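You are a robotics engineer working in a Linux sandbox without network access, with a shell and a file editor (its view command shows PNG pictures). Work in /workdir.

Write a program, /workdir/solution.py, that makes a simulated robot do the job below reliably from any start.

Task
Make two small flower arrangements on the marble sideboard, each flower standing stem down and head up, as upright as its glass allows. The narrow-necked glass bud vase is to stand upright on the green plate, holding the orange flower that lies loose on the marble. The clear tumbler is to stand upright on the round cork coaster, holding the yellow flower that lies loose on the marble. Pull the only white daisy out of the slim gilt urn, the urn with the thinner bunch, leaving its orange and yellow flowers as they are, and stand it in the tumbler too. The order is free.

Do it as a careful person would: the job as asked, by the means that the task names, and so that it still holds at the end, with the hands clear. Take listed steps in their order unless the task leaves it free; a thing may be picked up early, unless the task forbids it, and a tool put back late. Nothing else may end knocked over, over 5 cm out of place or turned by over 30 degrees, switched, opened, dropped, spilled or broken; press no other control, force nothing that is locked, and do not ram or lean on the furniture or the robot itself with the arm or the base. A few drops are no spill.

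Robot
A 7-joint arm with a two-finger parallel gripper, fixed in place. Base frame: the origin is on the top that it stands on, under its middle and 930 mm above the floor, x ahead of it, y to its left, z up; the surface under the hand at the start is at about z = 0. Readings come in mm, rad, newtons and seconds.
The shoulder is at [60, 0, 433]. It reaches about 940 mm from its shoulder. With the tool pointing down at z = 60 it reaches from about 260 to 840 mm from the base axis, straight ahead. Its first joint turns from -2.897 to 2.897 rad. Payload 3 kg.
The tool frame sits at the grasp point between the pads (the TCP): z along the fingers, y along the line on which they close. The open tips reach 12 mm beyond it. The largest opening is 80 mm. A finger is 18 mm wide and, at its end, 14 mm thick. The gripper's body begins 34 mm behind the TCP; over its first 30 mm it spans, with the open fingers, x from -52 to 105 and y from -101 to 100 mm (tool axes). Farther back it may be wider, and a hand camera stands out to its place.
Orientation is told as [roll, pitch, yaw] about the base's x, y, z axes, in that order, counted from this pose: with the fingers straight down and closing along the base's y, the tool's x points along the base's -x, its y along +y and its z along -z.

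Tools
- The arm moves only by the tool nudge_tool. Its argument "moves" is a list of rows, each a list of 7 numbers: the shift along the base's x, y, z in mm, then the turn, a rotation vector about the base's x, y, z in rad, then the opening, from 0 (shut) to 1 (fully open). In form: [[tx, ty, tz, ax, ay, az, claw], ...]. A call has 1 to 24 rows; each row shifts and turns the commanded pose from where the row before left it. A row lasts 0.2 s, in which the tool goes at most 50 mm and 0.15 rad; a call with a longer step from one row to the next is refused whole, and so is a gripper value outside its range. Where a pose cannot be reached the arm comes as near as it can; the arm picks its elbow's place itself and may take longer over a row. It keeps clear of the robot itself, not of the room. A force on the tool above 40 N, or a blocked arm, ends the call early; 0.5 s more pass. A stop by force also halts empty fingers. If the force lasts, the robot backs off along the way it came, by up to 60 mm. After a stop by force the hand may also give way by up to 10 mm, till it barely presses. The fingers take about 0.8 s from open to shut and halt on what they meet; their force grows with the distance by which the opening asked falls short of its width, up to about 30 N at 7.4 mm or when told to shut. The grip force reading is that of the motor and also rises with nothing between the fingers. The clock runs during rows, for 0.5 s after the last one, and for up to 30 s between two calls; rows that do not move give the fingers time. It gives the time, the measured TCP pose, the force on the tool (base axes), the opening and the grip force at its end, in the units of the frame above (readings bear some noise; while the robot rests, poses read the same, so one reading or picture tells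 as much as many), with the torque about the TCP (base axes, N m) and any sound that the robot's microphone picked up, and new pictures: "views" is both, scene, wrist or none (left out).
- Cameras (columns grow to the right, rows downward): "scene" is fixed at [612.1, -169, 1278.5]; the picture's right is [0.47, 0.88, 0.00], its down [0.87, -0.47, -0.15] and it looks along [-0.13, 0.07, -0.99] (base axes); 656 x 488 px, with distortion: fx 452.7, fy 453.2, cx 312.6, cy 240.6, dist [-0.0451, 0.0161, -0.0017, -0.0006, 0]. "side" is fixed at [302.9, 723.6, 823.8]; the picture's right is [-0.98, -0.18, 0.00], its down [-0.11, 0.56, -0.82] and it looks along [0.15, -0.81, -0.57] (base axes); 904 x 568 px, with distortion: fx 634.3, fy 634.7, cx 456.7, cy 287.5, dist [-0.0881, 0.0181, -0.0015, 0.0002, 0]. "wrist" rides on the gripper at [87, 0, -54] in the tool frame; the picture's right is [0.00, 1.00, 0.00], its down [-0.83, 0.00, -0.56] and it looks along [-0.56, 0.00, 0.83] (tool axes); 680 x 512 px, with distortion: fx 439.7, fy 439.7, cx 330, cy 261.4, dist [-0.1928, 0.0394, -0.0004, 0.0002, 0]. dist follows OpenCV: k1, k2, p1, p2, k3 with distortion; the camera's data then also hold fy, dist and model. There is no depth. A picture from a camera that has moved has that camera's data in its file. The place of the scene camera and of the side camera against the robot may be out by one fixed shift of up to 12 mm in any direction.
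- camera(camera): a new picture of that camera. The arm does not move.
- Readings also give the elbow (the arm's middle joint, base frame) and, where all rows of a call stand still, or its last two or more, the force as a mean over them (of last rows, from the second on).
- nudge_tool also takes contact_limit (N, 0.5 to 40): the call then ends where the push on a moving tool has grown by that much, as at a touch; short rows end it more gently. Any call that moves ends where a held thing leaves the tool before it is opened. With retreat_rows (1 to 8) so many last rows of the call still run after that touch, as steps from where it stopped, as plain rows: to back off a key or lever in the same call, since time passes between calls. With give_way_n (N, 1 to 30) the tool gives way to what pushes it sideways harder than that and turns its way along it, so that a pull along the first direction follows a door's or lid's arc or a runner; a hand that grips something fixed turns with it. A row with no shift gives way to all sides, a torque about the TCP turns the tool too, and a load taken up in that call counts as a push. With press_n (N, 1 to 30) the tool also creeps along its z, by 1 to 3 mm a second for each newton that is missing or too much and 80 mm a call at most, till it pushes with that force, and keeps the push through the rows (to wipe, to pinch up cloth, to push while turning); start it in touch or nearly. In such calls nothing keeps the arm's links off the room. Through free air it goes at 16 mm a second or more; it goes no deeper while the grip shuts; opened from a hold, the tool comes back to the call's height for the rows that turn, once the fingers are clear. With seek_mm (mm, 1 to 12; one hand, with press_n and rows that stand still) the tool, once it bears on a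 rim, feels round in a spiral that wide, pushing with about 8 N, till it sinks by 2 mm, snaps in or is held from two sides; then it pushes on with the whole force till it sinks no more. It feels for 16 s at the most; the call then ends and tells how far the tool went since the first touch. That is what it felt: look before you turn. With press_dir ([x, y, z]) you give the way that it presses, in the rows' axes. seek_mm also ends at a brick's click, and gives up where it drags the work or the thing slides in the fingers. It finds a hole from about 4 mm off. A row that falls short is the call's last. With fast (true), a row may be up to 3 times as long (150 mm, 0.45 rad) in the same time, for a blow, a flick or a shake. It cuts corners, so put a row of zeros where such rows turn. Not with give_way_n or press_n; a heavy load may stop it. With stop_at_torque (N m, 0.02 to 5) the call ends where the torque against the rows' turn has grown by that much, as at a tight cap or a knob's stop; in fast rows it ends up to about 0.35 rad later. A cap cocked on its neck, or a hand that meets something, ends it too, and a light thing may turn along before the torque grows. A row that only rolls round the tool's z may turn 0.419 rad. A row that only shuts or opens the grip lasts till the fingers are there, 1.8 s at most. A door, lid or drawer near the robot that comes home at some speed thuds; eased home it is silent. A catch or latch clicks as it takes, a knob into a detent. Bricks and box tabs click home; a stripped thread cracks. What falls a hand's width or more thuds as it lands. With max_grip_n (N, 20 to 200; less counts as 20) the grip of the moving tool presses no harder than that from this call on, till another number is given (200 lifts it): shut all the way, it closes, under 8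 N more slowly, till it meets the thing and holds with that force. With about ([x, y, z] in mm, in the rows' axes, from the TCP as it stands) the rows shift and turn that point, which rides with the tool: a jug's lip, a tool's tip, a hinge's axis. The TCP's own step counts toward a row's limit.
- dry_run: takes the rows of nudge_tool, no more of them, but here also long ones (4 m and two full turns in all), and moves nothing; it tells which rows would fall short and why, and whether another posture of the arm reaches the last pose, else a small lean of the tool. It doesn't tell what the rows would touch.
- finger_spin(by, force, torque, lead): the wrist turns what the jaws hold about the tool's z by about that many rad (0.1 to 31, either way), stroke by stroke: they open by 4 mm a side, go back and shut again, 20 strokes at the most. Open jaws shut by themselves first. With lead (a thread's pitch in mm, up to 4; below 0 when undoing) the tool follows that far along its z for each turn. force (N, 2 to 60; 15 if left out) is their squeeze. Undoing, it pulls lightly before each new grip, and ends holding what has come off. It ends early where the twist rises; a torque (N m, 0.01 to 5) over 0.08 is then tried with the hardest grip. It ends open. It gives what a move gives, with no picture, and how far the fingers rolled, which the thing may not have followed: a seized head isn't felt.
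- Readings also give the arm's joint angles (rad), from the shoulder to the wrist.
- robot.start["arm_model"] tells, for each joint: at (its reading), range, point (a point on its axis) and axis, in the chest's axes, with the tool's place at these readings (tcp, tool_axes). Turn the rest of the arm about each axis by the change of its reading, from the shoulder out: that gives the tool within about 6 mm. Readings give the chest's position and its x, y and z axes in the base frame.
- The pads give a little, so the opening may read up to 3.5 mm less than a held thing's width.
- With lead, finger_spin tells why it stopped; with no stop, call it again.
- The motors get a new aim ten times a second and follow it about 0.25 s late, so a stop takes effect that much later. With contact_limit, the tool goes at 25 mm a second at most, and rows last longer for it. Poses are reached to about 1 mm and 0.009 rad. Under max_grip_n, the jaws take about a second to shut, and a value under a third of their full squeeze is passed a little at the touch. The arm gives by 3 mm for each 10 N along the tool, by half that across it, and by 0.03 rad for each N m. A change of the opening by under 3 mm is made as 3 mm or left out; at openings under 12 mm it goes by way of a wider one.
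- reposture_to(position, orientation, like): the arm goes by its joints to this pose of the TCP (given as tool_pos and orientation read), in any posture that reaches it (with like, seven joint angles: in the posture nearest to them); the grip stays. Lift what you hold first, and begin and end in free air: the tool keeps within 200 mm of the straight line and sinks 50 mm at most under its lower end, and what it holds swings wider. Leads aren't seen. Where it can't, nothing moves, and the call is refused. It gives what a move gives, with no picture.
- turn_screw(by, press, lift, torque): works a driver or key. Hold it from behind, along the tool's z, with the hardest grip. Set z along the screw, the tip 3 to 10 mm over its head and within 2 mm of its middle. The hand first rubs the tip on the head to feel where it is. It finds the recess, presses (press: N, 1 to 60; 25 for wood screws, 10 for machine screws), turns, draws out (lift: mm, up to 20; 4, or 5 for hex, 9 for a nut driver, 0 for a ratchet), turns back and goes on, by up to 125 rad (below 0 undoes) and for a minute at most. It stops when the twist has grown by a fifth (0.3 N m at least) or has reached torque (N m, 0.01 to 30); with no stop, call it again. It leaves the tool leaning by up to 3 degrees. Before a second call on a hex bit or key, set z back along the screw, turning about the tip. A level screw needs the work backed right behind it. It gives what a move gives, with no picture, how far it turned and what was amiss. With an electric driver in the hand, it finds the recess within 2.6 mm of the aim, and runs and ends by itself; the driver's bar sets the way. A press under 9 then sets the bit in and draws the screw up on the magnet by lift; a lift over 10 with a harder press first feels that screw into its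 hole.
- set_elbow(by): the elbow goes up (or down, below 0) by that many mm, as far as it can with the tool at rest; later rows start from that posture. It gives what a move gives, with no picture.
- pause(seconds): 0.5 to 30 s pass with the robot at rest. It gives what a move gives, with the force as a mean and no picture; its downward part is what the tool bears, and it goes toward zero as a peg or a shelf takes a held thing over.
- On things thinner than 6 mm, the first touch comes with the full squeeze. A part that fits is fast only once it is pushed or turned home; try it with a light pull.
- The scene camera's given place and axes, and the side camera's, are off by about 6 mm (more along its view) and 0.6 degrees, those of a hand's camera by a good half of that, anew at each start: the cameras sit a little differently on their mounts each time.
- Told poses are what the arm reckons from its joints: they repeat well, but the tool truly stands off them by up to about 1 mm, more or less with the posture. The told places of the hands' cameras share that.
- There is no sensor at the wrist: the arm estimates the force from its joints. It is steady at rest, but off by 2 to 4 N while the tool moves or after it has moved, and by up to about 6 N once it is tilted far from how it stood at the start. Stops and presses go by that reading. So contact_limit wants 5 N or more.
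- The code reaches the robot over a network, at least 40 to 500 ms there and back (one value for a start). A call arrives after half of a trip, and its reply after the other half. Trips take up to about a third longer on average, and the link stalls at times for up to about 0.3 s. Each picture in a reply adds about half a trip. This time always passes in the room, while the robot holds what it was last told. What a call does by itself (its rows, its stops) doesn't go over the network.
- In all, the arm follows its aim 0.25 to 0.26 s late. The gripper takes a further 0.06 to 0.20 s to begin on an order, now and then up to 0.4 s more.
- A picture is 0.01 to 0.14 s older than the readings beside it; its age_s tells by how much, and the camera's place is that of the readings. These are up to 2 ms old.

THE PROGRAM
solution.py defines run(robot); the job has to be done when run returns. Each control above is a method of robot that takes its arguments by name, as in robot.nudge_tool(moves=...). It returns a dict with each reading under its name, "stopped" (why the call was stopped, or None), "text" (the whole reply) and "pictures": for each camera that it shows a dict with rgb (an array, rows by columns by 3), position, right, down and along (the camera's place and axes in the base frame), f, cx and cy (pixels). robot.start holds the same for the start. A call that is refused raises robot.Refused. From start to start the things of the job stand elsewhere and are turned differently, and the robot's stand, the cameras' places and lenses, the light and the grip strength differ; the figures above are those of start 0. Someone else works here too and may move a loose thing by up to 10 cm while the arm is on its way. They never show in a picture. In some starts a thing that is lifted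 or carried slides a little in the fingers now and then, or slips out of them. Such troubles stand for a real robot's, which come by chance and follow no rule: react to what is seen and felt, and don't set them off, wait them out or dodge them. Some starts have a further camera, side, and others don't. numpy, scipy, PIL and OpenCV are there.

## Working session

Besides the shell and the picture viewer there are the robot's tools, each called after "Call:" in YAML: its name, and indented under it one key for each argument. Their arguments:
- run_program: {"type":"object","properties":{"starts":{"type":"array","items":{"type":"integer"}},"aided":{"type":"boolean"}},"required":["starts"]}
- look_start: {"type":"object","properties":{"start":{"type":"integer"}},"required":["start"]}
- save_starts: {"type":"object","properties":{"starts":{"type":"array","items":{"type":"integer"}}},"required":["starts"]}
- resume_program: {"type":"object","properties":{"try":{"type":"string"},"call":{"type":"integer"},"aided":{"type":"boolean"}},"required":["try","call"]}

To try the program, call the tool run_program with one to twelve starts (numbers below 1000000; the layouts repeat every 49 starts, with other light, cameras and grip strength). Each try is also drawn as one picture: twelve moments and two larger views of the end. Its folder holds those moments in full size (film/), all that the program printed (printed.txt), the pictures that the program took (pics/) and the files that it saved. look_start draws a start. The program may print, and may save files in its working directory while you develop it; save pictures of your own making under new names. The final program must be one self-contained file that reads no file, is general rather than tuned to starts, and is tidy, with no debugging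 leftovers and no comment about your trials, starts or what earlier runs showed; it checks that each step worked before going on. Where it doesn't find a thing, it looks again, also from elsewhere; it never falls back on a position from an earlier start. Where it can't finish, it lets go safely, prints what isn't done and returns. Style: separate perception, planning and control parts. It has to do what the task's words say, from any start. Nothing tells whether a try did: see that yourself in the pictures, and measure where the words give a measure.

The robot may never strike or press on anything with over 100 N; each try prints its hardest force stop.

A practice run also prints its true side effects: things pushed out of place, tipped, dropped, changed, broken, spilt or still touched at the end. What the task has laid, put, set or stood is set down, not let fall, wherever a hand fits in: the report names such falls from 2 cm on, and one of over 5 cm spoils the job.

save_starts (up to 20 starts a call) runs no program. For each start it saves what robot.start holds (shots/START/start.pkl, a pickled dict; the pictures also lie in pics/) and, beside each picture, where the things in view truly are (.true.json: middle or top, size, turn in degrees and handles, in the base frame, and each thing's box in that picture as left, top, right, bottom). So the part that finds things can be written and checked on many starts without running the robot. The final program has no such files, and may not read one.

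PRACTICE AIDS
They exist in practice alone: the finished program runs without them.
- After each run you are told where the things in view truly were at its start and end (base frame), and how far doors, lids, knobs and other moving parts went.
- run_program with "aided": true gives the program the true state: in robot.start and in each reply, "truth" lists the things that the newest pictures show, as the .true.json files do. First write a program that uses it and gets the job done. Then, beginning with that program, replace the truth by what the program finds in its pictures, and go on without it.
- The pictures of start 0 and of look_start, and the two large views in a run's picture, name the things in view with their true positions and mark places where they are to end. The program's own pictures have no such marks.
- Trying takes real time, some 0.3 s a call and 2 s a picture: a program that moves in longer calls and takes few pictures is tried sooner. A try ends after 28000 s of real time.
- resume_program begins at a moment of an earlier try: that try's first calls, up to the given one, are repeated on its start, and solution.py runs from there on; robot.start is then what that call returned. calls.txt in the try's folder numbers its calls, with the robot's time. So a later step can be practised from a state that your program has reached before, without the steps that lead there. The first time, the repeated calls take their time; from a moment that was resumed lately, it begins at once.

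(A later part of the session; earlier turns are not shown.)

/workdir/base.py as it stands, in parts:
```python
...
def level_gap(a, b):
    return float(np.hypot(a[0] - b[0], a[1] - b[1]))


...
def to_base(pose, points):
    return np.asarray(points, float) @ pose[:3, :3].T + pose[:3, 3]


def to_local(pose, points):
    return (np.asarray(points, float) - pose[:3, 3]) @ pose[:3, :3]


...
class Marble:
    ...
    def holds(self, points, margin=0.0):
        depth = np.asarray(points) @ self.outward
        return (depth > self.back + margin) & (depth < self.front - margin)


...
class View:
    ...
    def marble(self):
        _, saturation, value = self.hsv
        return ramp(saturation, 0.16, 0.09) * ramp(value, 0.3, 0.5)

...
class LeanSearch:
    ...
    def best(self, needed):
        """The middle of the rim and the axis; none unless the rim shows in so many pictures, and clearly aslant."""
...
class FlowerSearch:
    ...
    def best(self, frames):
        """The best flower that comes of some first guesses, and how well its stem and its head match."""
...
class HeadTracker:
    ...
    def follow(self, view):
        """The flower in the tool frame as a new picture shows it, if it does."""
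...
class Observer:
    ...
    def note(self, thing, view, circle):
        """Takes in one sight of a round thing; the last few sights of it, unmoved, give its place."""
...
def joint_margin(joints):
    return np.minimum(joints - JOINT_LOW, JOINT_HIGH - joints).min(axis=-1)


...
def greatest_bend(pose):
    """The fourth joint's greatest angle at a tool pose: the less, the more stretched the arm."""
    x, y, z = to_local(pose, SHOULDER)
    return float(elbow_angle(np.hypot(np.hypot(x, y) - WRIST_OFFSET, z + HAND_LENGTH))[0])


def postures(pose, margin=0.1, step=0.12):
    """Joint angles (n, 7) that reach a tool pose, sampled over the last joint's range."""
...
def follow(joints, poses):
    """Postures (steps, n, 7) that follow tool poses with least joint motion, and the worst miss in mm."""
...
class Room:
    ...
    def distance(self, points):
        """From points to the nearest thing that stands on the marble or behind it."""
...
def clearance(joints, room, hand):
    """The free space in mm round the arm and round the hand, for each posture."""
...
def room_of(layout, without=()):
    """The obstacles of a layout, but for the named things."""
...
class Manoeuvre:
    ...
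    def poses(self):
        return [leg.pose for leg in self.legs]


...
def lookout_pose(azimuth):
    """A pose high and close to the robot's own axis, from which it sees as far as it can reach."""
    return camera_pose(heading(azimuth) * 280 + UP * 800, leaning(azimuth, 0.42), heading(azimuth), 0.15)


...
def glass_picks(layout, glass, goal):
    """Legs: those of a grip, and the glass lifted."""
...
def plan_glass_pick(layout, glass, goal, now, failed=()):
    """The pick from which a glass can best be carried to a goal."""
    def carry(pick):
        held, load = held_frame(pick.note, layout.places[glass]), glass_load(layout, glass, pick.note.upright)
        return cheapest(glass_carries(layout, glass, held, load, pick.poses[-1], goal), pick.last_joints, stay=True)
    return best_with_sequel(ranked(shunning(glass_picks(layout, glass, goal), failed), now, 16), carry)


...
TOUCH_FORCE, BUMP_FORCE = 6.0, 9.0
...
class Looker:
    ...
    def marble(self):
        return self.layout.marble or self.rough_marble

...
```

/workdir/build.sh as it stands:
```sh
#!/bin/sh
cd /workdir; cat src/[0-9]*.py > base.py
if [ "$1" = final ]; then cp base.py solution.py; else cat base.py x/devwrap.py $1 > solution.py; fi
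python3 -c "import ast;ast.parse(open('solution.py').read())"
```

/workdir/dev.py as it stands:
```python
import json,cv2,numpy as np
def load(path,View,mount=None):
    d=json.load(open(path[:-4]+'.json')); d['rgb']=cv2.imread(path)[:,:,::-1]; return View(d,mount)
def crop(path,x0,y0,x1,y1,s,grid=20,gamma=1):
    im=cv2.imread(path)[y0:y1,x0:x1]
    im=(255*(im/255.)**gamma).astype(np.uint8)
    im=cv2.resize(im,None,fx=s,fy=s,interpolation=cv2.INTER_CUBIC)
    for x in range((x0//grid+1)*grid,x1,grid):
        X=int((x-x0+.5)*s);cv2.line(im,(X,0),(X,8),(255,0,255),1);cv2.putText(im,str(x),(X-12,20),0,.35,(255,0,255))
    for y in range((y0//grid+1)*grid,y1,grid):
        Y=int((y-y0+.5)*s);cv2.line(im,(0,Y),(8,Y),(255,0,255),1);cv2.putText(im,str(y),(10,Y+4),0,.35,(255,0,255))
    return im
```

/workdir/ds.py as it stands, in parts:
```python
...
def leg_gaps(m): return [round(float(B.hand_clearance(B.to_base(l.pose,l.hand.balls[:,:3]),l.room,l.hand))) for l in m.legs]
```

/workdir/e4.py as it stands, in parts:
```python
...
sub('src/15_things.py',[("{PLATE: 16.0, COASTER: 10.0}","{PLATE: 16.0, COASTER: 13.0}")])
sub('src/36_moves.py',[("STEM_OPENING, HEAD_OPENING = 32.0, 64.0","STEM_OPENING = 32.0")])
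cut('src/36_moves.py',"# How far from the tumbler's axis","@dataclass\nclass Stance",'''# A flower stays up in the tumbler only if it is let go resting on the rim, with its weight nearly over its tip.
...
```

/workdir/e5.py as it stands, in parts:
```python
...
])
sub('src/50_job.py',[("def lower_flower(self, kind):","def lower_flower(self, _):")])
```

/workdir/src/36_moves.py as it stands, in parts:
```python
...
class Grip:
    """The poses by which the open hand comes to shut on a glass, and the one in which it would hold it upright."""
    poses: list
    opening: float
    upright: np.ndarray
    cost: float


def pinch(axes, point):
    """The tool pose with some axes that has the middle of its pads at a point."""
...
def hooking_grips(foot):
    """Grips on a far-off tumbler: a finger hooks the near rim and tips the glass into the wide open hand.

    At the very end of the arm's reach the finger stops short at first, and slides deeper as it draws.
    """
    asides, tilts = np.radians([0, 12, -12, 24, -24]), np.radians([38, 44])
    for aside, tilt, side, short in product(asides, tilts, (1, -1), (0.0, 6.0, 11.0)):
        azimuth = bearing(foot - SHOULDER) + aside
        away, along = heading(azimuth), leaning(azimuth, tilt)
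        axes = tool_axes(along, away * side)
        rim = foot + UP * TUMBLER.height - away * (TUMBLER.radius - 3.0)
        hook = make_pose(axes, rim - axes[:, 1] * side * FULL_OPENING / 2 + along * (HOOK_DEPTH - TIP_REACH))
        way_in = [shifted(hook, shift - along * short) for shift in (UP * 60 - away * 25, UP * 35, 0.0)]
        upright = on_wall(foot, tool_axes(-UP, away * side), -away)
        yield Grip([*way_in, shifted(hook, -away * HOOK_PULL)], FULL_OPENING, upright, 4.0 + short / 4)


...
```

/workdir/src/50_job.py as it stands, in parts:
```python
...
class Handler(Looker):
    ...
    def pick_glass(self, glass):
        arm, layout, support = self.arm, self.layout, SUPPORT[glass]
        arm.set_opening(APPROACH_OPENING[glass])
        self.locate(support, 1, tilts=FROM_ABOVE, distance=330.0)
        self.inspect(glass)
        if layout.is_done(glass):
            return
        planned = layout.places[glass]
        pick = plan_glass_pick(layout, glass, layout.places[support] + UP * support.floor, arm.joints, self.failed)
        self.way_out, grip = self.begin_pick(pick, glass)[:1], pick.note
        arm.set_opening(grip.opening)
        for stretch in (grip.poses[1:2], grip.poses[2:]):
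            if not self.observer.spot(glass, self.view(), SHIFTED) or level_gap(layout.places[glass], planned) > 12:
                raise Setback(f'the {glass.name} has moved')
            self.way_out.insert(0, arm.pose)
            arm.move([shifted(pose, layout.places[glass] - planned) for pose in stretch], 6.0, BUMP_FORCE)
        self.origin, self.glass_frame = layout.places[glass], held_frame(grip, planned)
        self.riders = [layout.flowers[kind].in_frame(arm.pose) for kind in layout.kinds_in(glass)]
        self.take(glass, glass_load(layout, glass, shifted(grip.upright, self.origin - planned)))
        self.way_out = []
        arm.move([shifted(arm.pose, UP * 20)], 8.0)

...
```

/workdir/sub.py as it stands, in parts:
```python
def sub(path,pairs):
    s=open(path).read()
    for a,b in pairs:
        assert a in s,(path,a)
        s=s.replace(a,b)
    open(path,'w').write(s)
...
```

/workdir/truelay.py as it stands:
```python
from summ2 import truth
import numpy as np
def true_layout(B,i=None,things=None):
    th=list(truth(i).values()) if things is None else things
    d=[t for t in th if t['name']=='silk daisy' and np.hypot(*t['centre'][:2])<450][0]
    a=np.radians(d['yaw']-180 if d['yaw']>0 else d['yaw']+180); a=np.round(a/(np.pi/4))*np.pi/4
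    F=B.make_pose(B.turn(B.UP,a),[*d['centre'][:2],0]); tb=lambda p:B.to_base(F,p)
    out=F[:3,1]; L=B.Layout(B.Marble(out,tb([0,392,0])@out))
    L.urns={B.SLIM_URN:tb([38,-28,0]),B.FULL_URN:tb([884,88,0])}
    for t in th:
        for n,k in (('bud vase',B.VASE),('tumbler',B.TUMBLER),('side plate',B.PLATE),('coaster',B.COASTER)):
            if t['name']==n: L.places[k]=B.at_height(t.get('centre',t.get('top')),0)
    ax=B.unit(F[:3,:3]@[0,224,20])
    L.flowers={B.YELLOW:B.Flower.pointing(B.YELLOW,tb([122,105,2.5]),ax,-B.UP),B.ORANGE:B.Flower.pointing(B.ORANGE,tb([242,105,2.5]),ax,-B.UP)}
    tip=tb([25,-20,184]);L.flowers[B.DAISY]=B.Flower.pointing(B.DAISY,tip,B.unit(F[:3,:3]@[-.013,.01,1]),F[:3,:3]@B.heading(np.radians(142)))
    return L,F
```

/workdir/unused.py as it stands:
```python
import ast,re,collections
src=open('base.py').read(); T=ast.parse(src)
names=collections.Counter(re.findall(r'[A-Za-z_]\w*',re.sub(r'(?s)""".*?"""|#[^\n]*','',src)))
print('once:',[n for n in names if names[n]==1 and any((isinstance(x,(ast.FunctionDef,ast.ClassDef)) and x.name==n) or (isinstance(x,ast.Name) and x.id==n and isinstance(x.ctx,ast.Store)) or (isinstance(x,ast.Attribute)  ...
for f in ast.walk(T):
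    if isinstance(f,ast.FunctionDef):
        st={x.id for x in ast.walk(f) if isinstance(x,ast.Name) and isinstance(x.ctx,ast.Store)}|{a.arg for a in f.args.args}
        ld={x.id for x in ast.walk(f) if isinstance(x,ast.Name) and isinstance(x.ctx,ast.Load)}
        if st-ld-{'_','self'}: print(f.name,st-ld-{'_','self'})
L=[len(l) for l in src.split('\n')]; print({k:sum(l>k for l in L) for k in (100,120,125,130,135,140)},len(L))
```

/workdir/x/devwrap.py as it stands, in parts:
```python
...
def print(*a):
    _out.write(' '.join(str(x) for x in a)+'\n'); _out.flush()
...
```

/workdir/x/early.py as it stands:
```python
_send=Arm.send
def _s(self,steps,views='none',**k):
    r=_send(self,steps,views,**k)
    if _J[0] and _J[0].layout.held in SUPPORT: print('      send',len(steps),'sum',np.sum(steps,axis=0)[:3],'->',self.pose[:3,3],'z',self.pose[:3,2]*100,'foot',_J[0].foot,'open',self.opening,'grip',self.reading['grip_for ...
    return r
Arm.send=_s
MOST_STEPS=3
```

View /workdir/v.png

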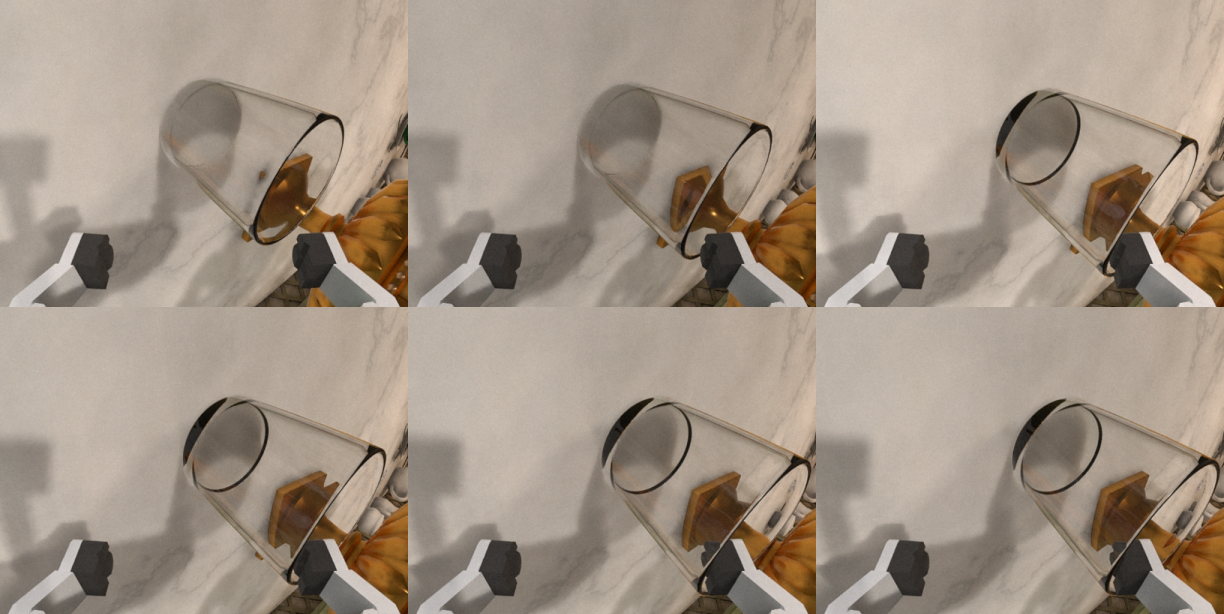

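```bash
cd /workdir && python3 - <<'EOF'
from sub import sub
sub('src/36_moves.py',[
("""    upright: np.ndarray
    cost: float

""","""    upright: np.ndarray
    cost: float
    push: float = 0.0   # what the hand may feel on its way in, in newtons

"""),
("FULL_OPENING, upright, 4.0 + short / 4)","FULL_OPENING, upright, 4.0 + short / 4, push=8.0)")])
sub('src/50_job.py',[("for pose in stretch], 6.0, BUMP_FORCE)","for pose in stretch], 6.0, BUMP_FORCE + grip.push)")])
EOF
./build.sh x/early.py; python3 unused.py
```

```text
once: ['numpy']
{100: 245, 120: 0, 125: 0, 130: 0, 135: 0, 140: 0} 2651
```

Call:
resume_program:
  try: "048_start9"
  call: 38
  aided: true

```text
start 9: the program ran to its end; ended at 172 s after 46 calls; force stops 0; side effects: none; picture: runs/051_start9/film.png
truly, at the start (base frame, mm): spare silk marigold middle [328.0, -351.0, 13.0], turned 135.0 degrees; bud vase top [149.0, -462.0, 12.0], turned 144.0 degrees; bud vase middle [149.0, -462.0, 75.0], turned 144.0 degrees; side plate top [523.0, -445.0, 6.0], turned -76.0 degrees; tumbler middle [598.0, -676.0, 46.0], turned 84.0 degrees; coaster top [361.0, -597.0, 6.0], turned -134.0 degrees; silk daisy middle [3.0, -335.0, 319.0], turned 135.0 degrees; tumbler top [598.0, -676.0, 12.0], turned 84.0 degrees; spare silk marigold middle [243.0, -266.0, 13.0], turned 135.0 degrees; silk marigold middle [92.0, -364.0, 289.0], turned 135.0 degrees; silk marigold middle [51.0, -303.0, 278.0], turned 135.0 degrees; silk marigold middle [83.0, -402.0, 288.0], turned 135.0 degrees; silk marigold middle [69.0, -322.0, 251.0], turned 135.0 degrees
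truly, at the end (base frame, mm): spare silk marigold middle [328.0, -351.0, 13.0], turned 135.0 degrees; bud vase top [149.0, -462.0, 12.0], turned 144.0 degrees; bud vase middle [149.0, -462.0, 75.0], turned 144.0 degrees; side plate top [523.0, -445.0, 6.0], turned -76.0 degrees; tumbler middle [361.0, -598.0, 52.0], turned 91.0 degrees; coaster top [361.0, -597.0, 6.0], turned -134.0 degrees; silk daisy middle [3.0, -335.0, 319.0], turned 135.0 degrees; tumbler top [361.0, -598.0, 18.0], turned 91.0 degrees; spare silk marigold middle [243.0, -266.0, 13.0], turned 135.0 degrees; silk marigold middle [92.0, -364.0, 289.0], turned 135.0 degrees; silk marigold middle [51.0, -303.0, 278.0], turned 135.0 degrees; silk marigold middle [83.0, -402.0, 288.0], turned 135.0 degrees; silk marigold middle [-26.0, -303.0, 287.0], turned 135.0 degrees; silk marigold middle [69.0, -322.0, 251.0], turned 135.0 degrees; silk marigold middle [43.0, -456.0, 282.0], turned 135.0 degrees
truly, parts that move: crystal drop turns from -50 (shut) to 50 (open) degrees: 0 at the start, 0 to 0 on the way, 0 at the end; silver drawer slides from 0 (shut) to 400 (open) mm: 0 at the start, 0 to 0 on the way, 0 at the end; drawer key turns from 0 (shut) to 90 (open) degrees: -0 at the start, -0 to -0 on the way, -0 at the end
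```

Call:
resume_program:
  try: "031_start14"
  call: 21
  aided: true

```text
start 14: the program ran to its end; ended at 123 s after 40 calls; force stops 0; side effects: none; picture: runs/052_start14/film.png
truly, at the start (base frame, mm): spare silk marigold middle [328.0, -351.0, 13.0], turned 135.0 degrees; bud vase top [192.0, -482.0, 12.0], turned 177.0 degrees; bud vase middle [192.0, -482.0, 75.0], turned 177.0 degrees; side plate top [506.0, -438.0, 6.0], turned -109.0 degrees; tumbler middle [559.0, -689.0, 46.0], turned -12.0 degrees; coaster top [378.0, -641.0, 6.0], turned -154.0 degrees; silk daisy middle [3.0, -335.0, 319.0], turned 135.0 degrees; spare silk marigold middle [243.0, -266.0, 13.0], turned 135.0 degrees; silk marigold middle [83.0, -402.0, 288.0], turned 135.0 degrees; silk marigold middle [92.0, -364.0, 289.0], turned 135.0 degrees; silk marigold middle [43.0, -456.0, 282.0], turned 135.0 degrees; silk marigold middle [51.0, -303.0, 278.0], turned 135.0 degrees; silk marigold middle [-1.0, -469.0, 285.0], turned 135.0 degrees; silk marigold middle [95.0, -401.0, 251.0], turned 135.0 degrees; silk marigold middle [65.0, -434.0, 251.0], turned 135.0 degrees; silk marigold middle [69.0, -322.0, 251.0], turned 135.0 degrees
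truly, at the end (base frame, mm): spare silk marigold middle [328.0, -351.0, 13.0], turned 135.0 degrees; bud vase top [192.0, -482.0, 12.0], turned 177.0 degrees; bud vase middle [192.0, -482.0, 75.0], turned 177.0 degrees; side plate top [506.0, -438.0, 6.0], turned -109.0 degrees; tumbler middle [380.0, -641.0, 52.0], turned -12.0 degrees; coaster top [378.0, -641.0, 6.0], turned -154.0 degrees; silk daisy middle [3.0, -335.0, 319.0], turned 135.0 degrees; tumbler top [380.0, -641.0, 18.0], turned -12.0 degrees; spare silk marigold middle [243.0, -266.0, 13.0], turned 135.0 degrees; silk marigold middle [92.0, -364.0, 289.0], turned 135.0 degrees; silk marigold middle [51.0, -303.0, 278.0], turned 135.0 degrees; silk marigold middle [83.0, -402.0, 288.0], turned 135.0 degrees; silk marigold middle [-26.0, -303.0, 287.0], turned 135.0 degrees; silk marigold middle [69.0, -322.0, 251.0], turned 135.0 degrees; silk marigold middle [43.0, -456.0, 282.0], turned 135.0 degrees
truly, parts that move: drawer key turns from 0 (shut) to 90 (open) degrees: -0 at the start, -0 to -0 on the way, -0 at the end
```

```bash
cd /workdir && ./build.sh && cat > t51.py <<'EOF'
from ds import *
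import sys
rng=np.random.default_rng(int(sys.argv[1])); n=0; bad=0; T=[]
q0=B.postures(B.lookout_pose(0.0))[0]
for i in range(49):
    L,F=true_layout(B,i); p=L.places[B.TUMBLER]
    room=B.room_of(L,[B.TUMBLER]); a=rng.uniform(0,6.283,200); d=rng.uniform(45,100,200)
    q=p+np.column_stack([np.cos(a)*d,np.sin(a)*d,0*a])
    ok=(room.distance(q+B.UP*3)>42)&(room.distance(q+B.UP*50)>45)&L.marble.holds(q,45)
    for x in q[ok][:4]:
        L.places[B.TUMBLER]=x; t=time.time(); n+=1
        m=B.plan_glass_pick(L,B.TUMBLER,L.places[B.COASTER]+B.UP*6,q0); T.append(time.time()-t)
        if m is None or m.cost>16: bad+=m is None; print(i,'reach %.0f'%np.hypot(x[0]-60,x[1]),'local',B.to_local(F,x)[:2],'urn %.0f'%B.level_gap(x,L.urns[B.FULL_URN]),m and round(m.cost,1),'%.1f'%T[-1],flush=True)
print(n,bad,np.percentile(T,[50,90,100]))
EOF
(python3 t51.py 1 > o1.txt &  python3 t51.py 2 > o2.txt; wait); cat o1.txt o2.txt
```

```text
0 reach 919 local [721.1  -7.3] urn 189 18.3 0.5
0 reach 931 local [732.2 -11.8] urn 182 None 0.2
4 reach 885 local [807.1 243.2] urn 173 None 0.5
9 reach 960 local [755.4 153. ] urn 144 None 0.2
9 reach 948 local [744.7 167.2] urn 160 None 0.2
28 reach 953 local [742.6 114. ] urn 144 None 0.2
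37 reach 929 local [742.5  62.1] urn 144 None 0.3
41 reach 931 local [706.4  49.8] urn 182 18.4 1.5
47 reach 959 local [742.7  -1.7] urn 167 None 0.2
48 reach 931 local [726.   66.9] urn 159 None 0.3
48 reach 926 local [704.5 -19.3] urn 209 None 0.3
196 9 [0.6 2.1 8.1]
32 reach 926 local [731.7 -66.9] urn 217 None 0.3
45 reach 936 local [717.2 -37.6] urn 209 None 0.2
45 reach 930 local [721.4  -1.5] urn 186 None 0.3
196 3 [ 0.6  2.6 11.2]
```

```bash
cd /workdir && cat > t52.py <<'EOF'
from ds import *
for i,loc in ((48,(704.5,-19.3)),(32,(731.7,-66.9)),(45,(717.2,-37.6)),(45,(721.4,-1.5)),(0,(732.2,-11.8)),(4,(807.1,243.2)),(48,(726,66.9))):
    L,F=true_layout(B,i); L.places[B.TUMBLER]=B.to_base(F,[*loc,0])
    opts=B.glass_picks(L,B.TUMBLER,L.places[B.COASTER]+B.UP*6); best=[]
    for m in opts:
        bend=min(B.greatest_bend(p) for p in m.poses)
        if bend<0.6: continue
        q=B.postures(m.poses[0])
        if not len(q): continue
        tr,miss=B.follow(q,m.poses[1:]); tr=np.concatenate([q[None],tr])
        ag,hg=(g.reshape(tr.shape[:2]).min(0) for g in B.clearance(tr.reshape(-1,7),m.legs[1].room,m.legs[1].hand))
        jm=B.joint_margin(tr).min(0); q4=tr[...,3].min(0)
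        sc=np.minimum.reduce([(ag-12)/40,(hg-3)/30,(jm-.08)/.3,(q4-.6)/.5,(1.5-miss)/3]); k=sc.argmax()
        best.append((round(sc[k],2),round(m.note.cost,1),'arm',round(ag[k]),'hand',round(hg[k]),leg_gaps(m),'jm %.2f q4 %.2f miss %.1f'%(jm[k],q4[k],miss[k]),round(m.cost,1)))
    print(i,loc,len(best),*max(best) if best else ())
EOF
python3 t52.py
```

```text
48 (704.5, -19.3) 44 -0.31 6.8 arm 0 hand 21 [57, 62, 29, 21, 44] jm 0.02 q4 0.73 miss 0.1 6.8
32 (731.7, -66.9) 44 -0.05 6.8 arm 10 hand 21 [56, 53, 29, 21, 44] jm 0.11 q4 0.77 miss 0.1 6.8
45 (717.2, -37.6) 14 -0.64 6.8 arm -12 hand 21 [57, 64, 29, 21, 45] jm -0.11 q4 0.53 miss 0.4 6.8
45 (721.4, -1.5) 26 -0.02 6.8 arm 12 hand 21 [47, 41, 29, 21, 44] jm 0.07 q4 0.70 miss 0.1 6.8
0 (732.2, -11.8) 24 -0.43 6.8 arm -5 hand 21 [42, 36, 29, 21, 44] jm -0.03 q4 0.64 miss 0.2 6.8
4 (807.1, 243.2) 72 0.48 6.8 arm 35 hand 21 [30, 24, 29, 21, 41] jm 0.45 q4 1.24 miss 0.1 6.8
48 (726, 66.9) 24 -0.26 6.8 arm 2 hand 21 [38, 30, 29, 21, 44] jm 0.06 q4 0.68 miss 0.2 6.8
```

```bash
cd /workdir && ./build.sh && rm -rf src_052 && cp -r src src_052
```

```text
(no output)
```

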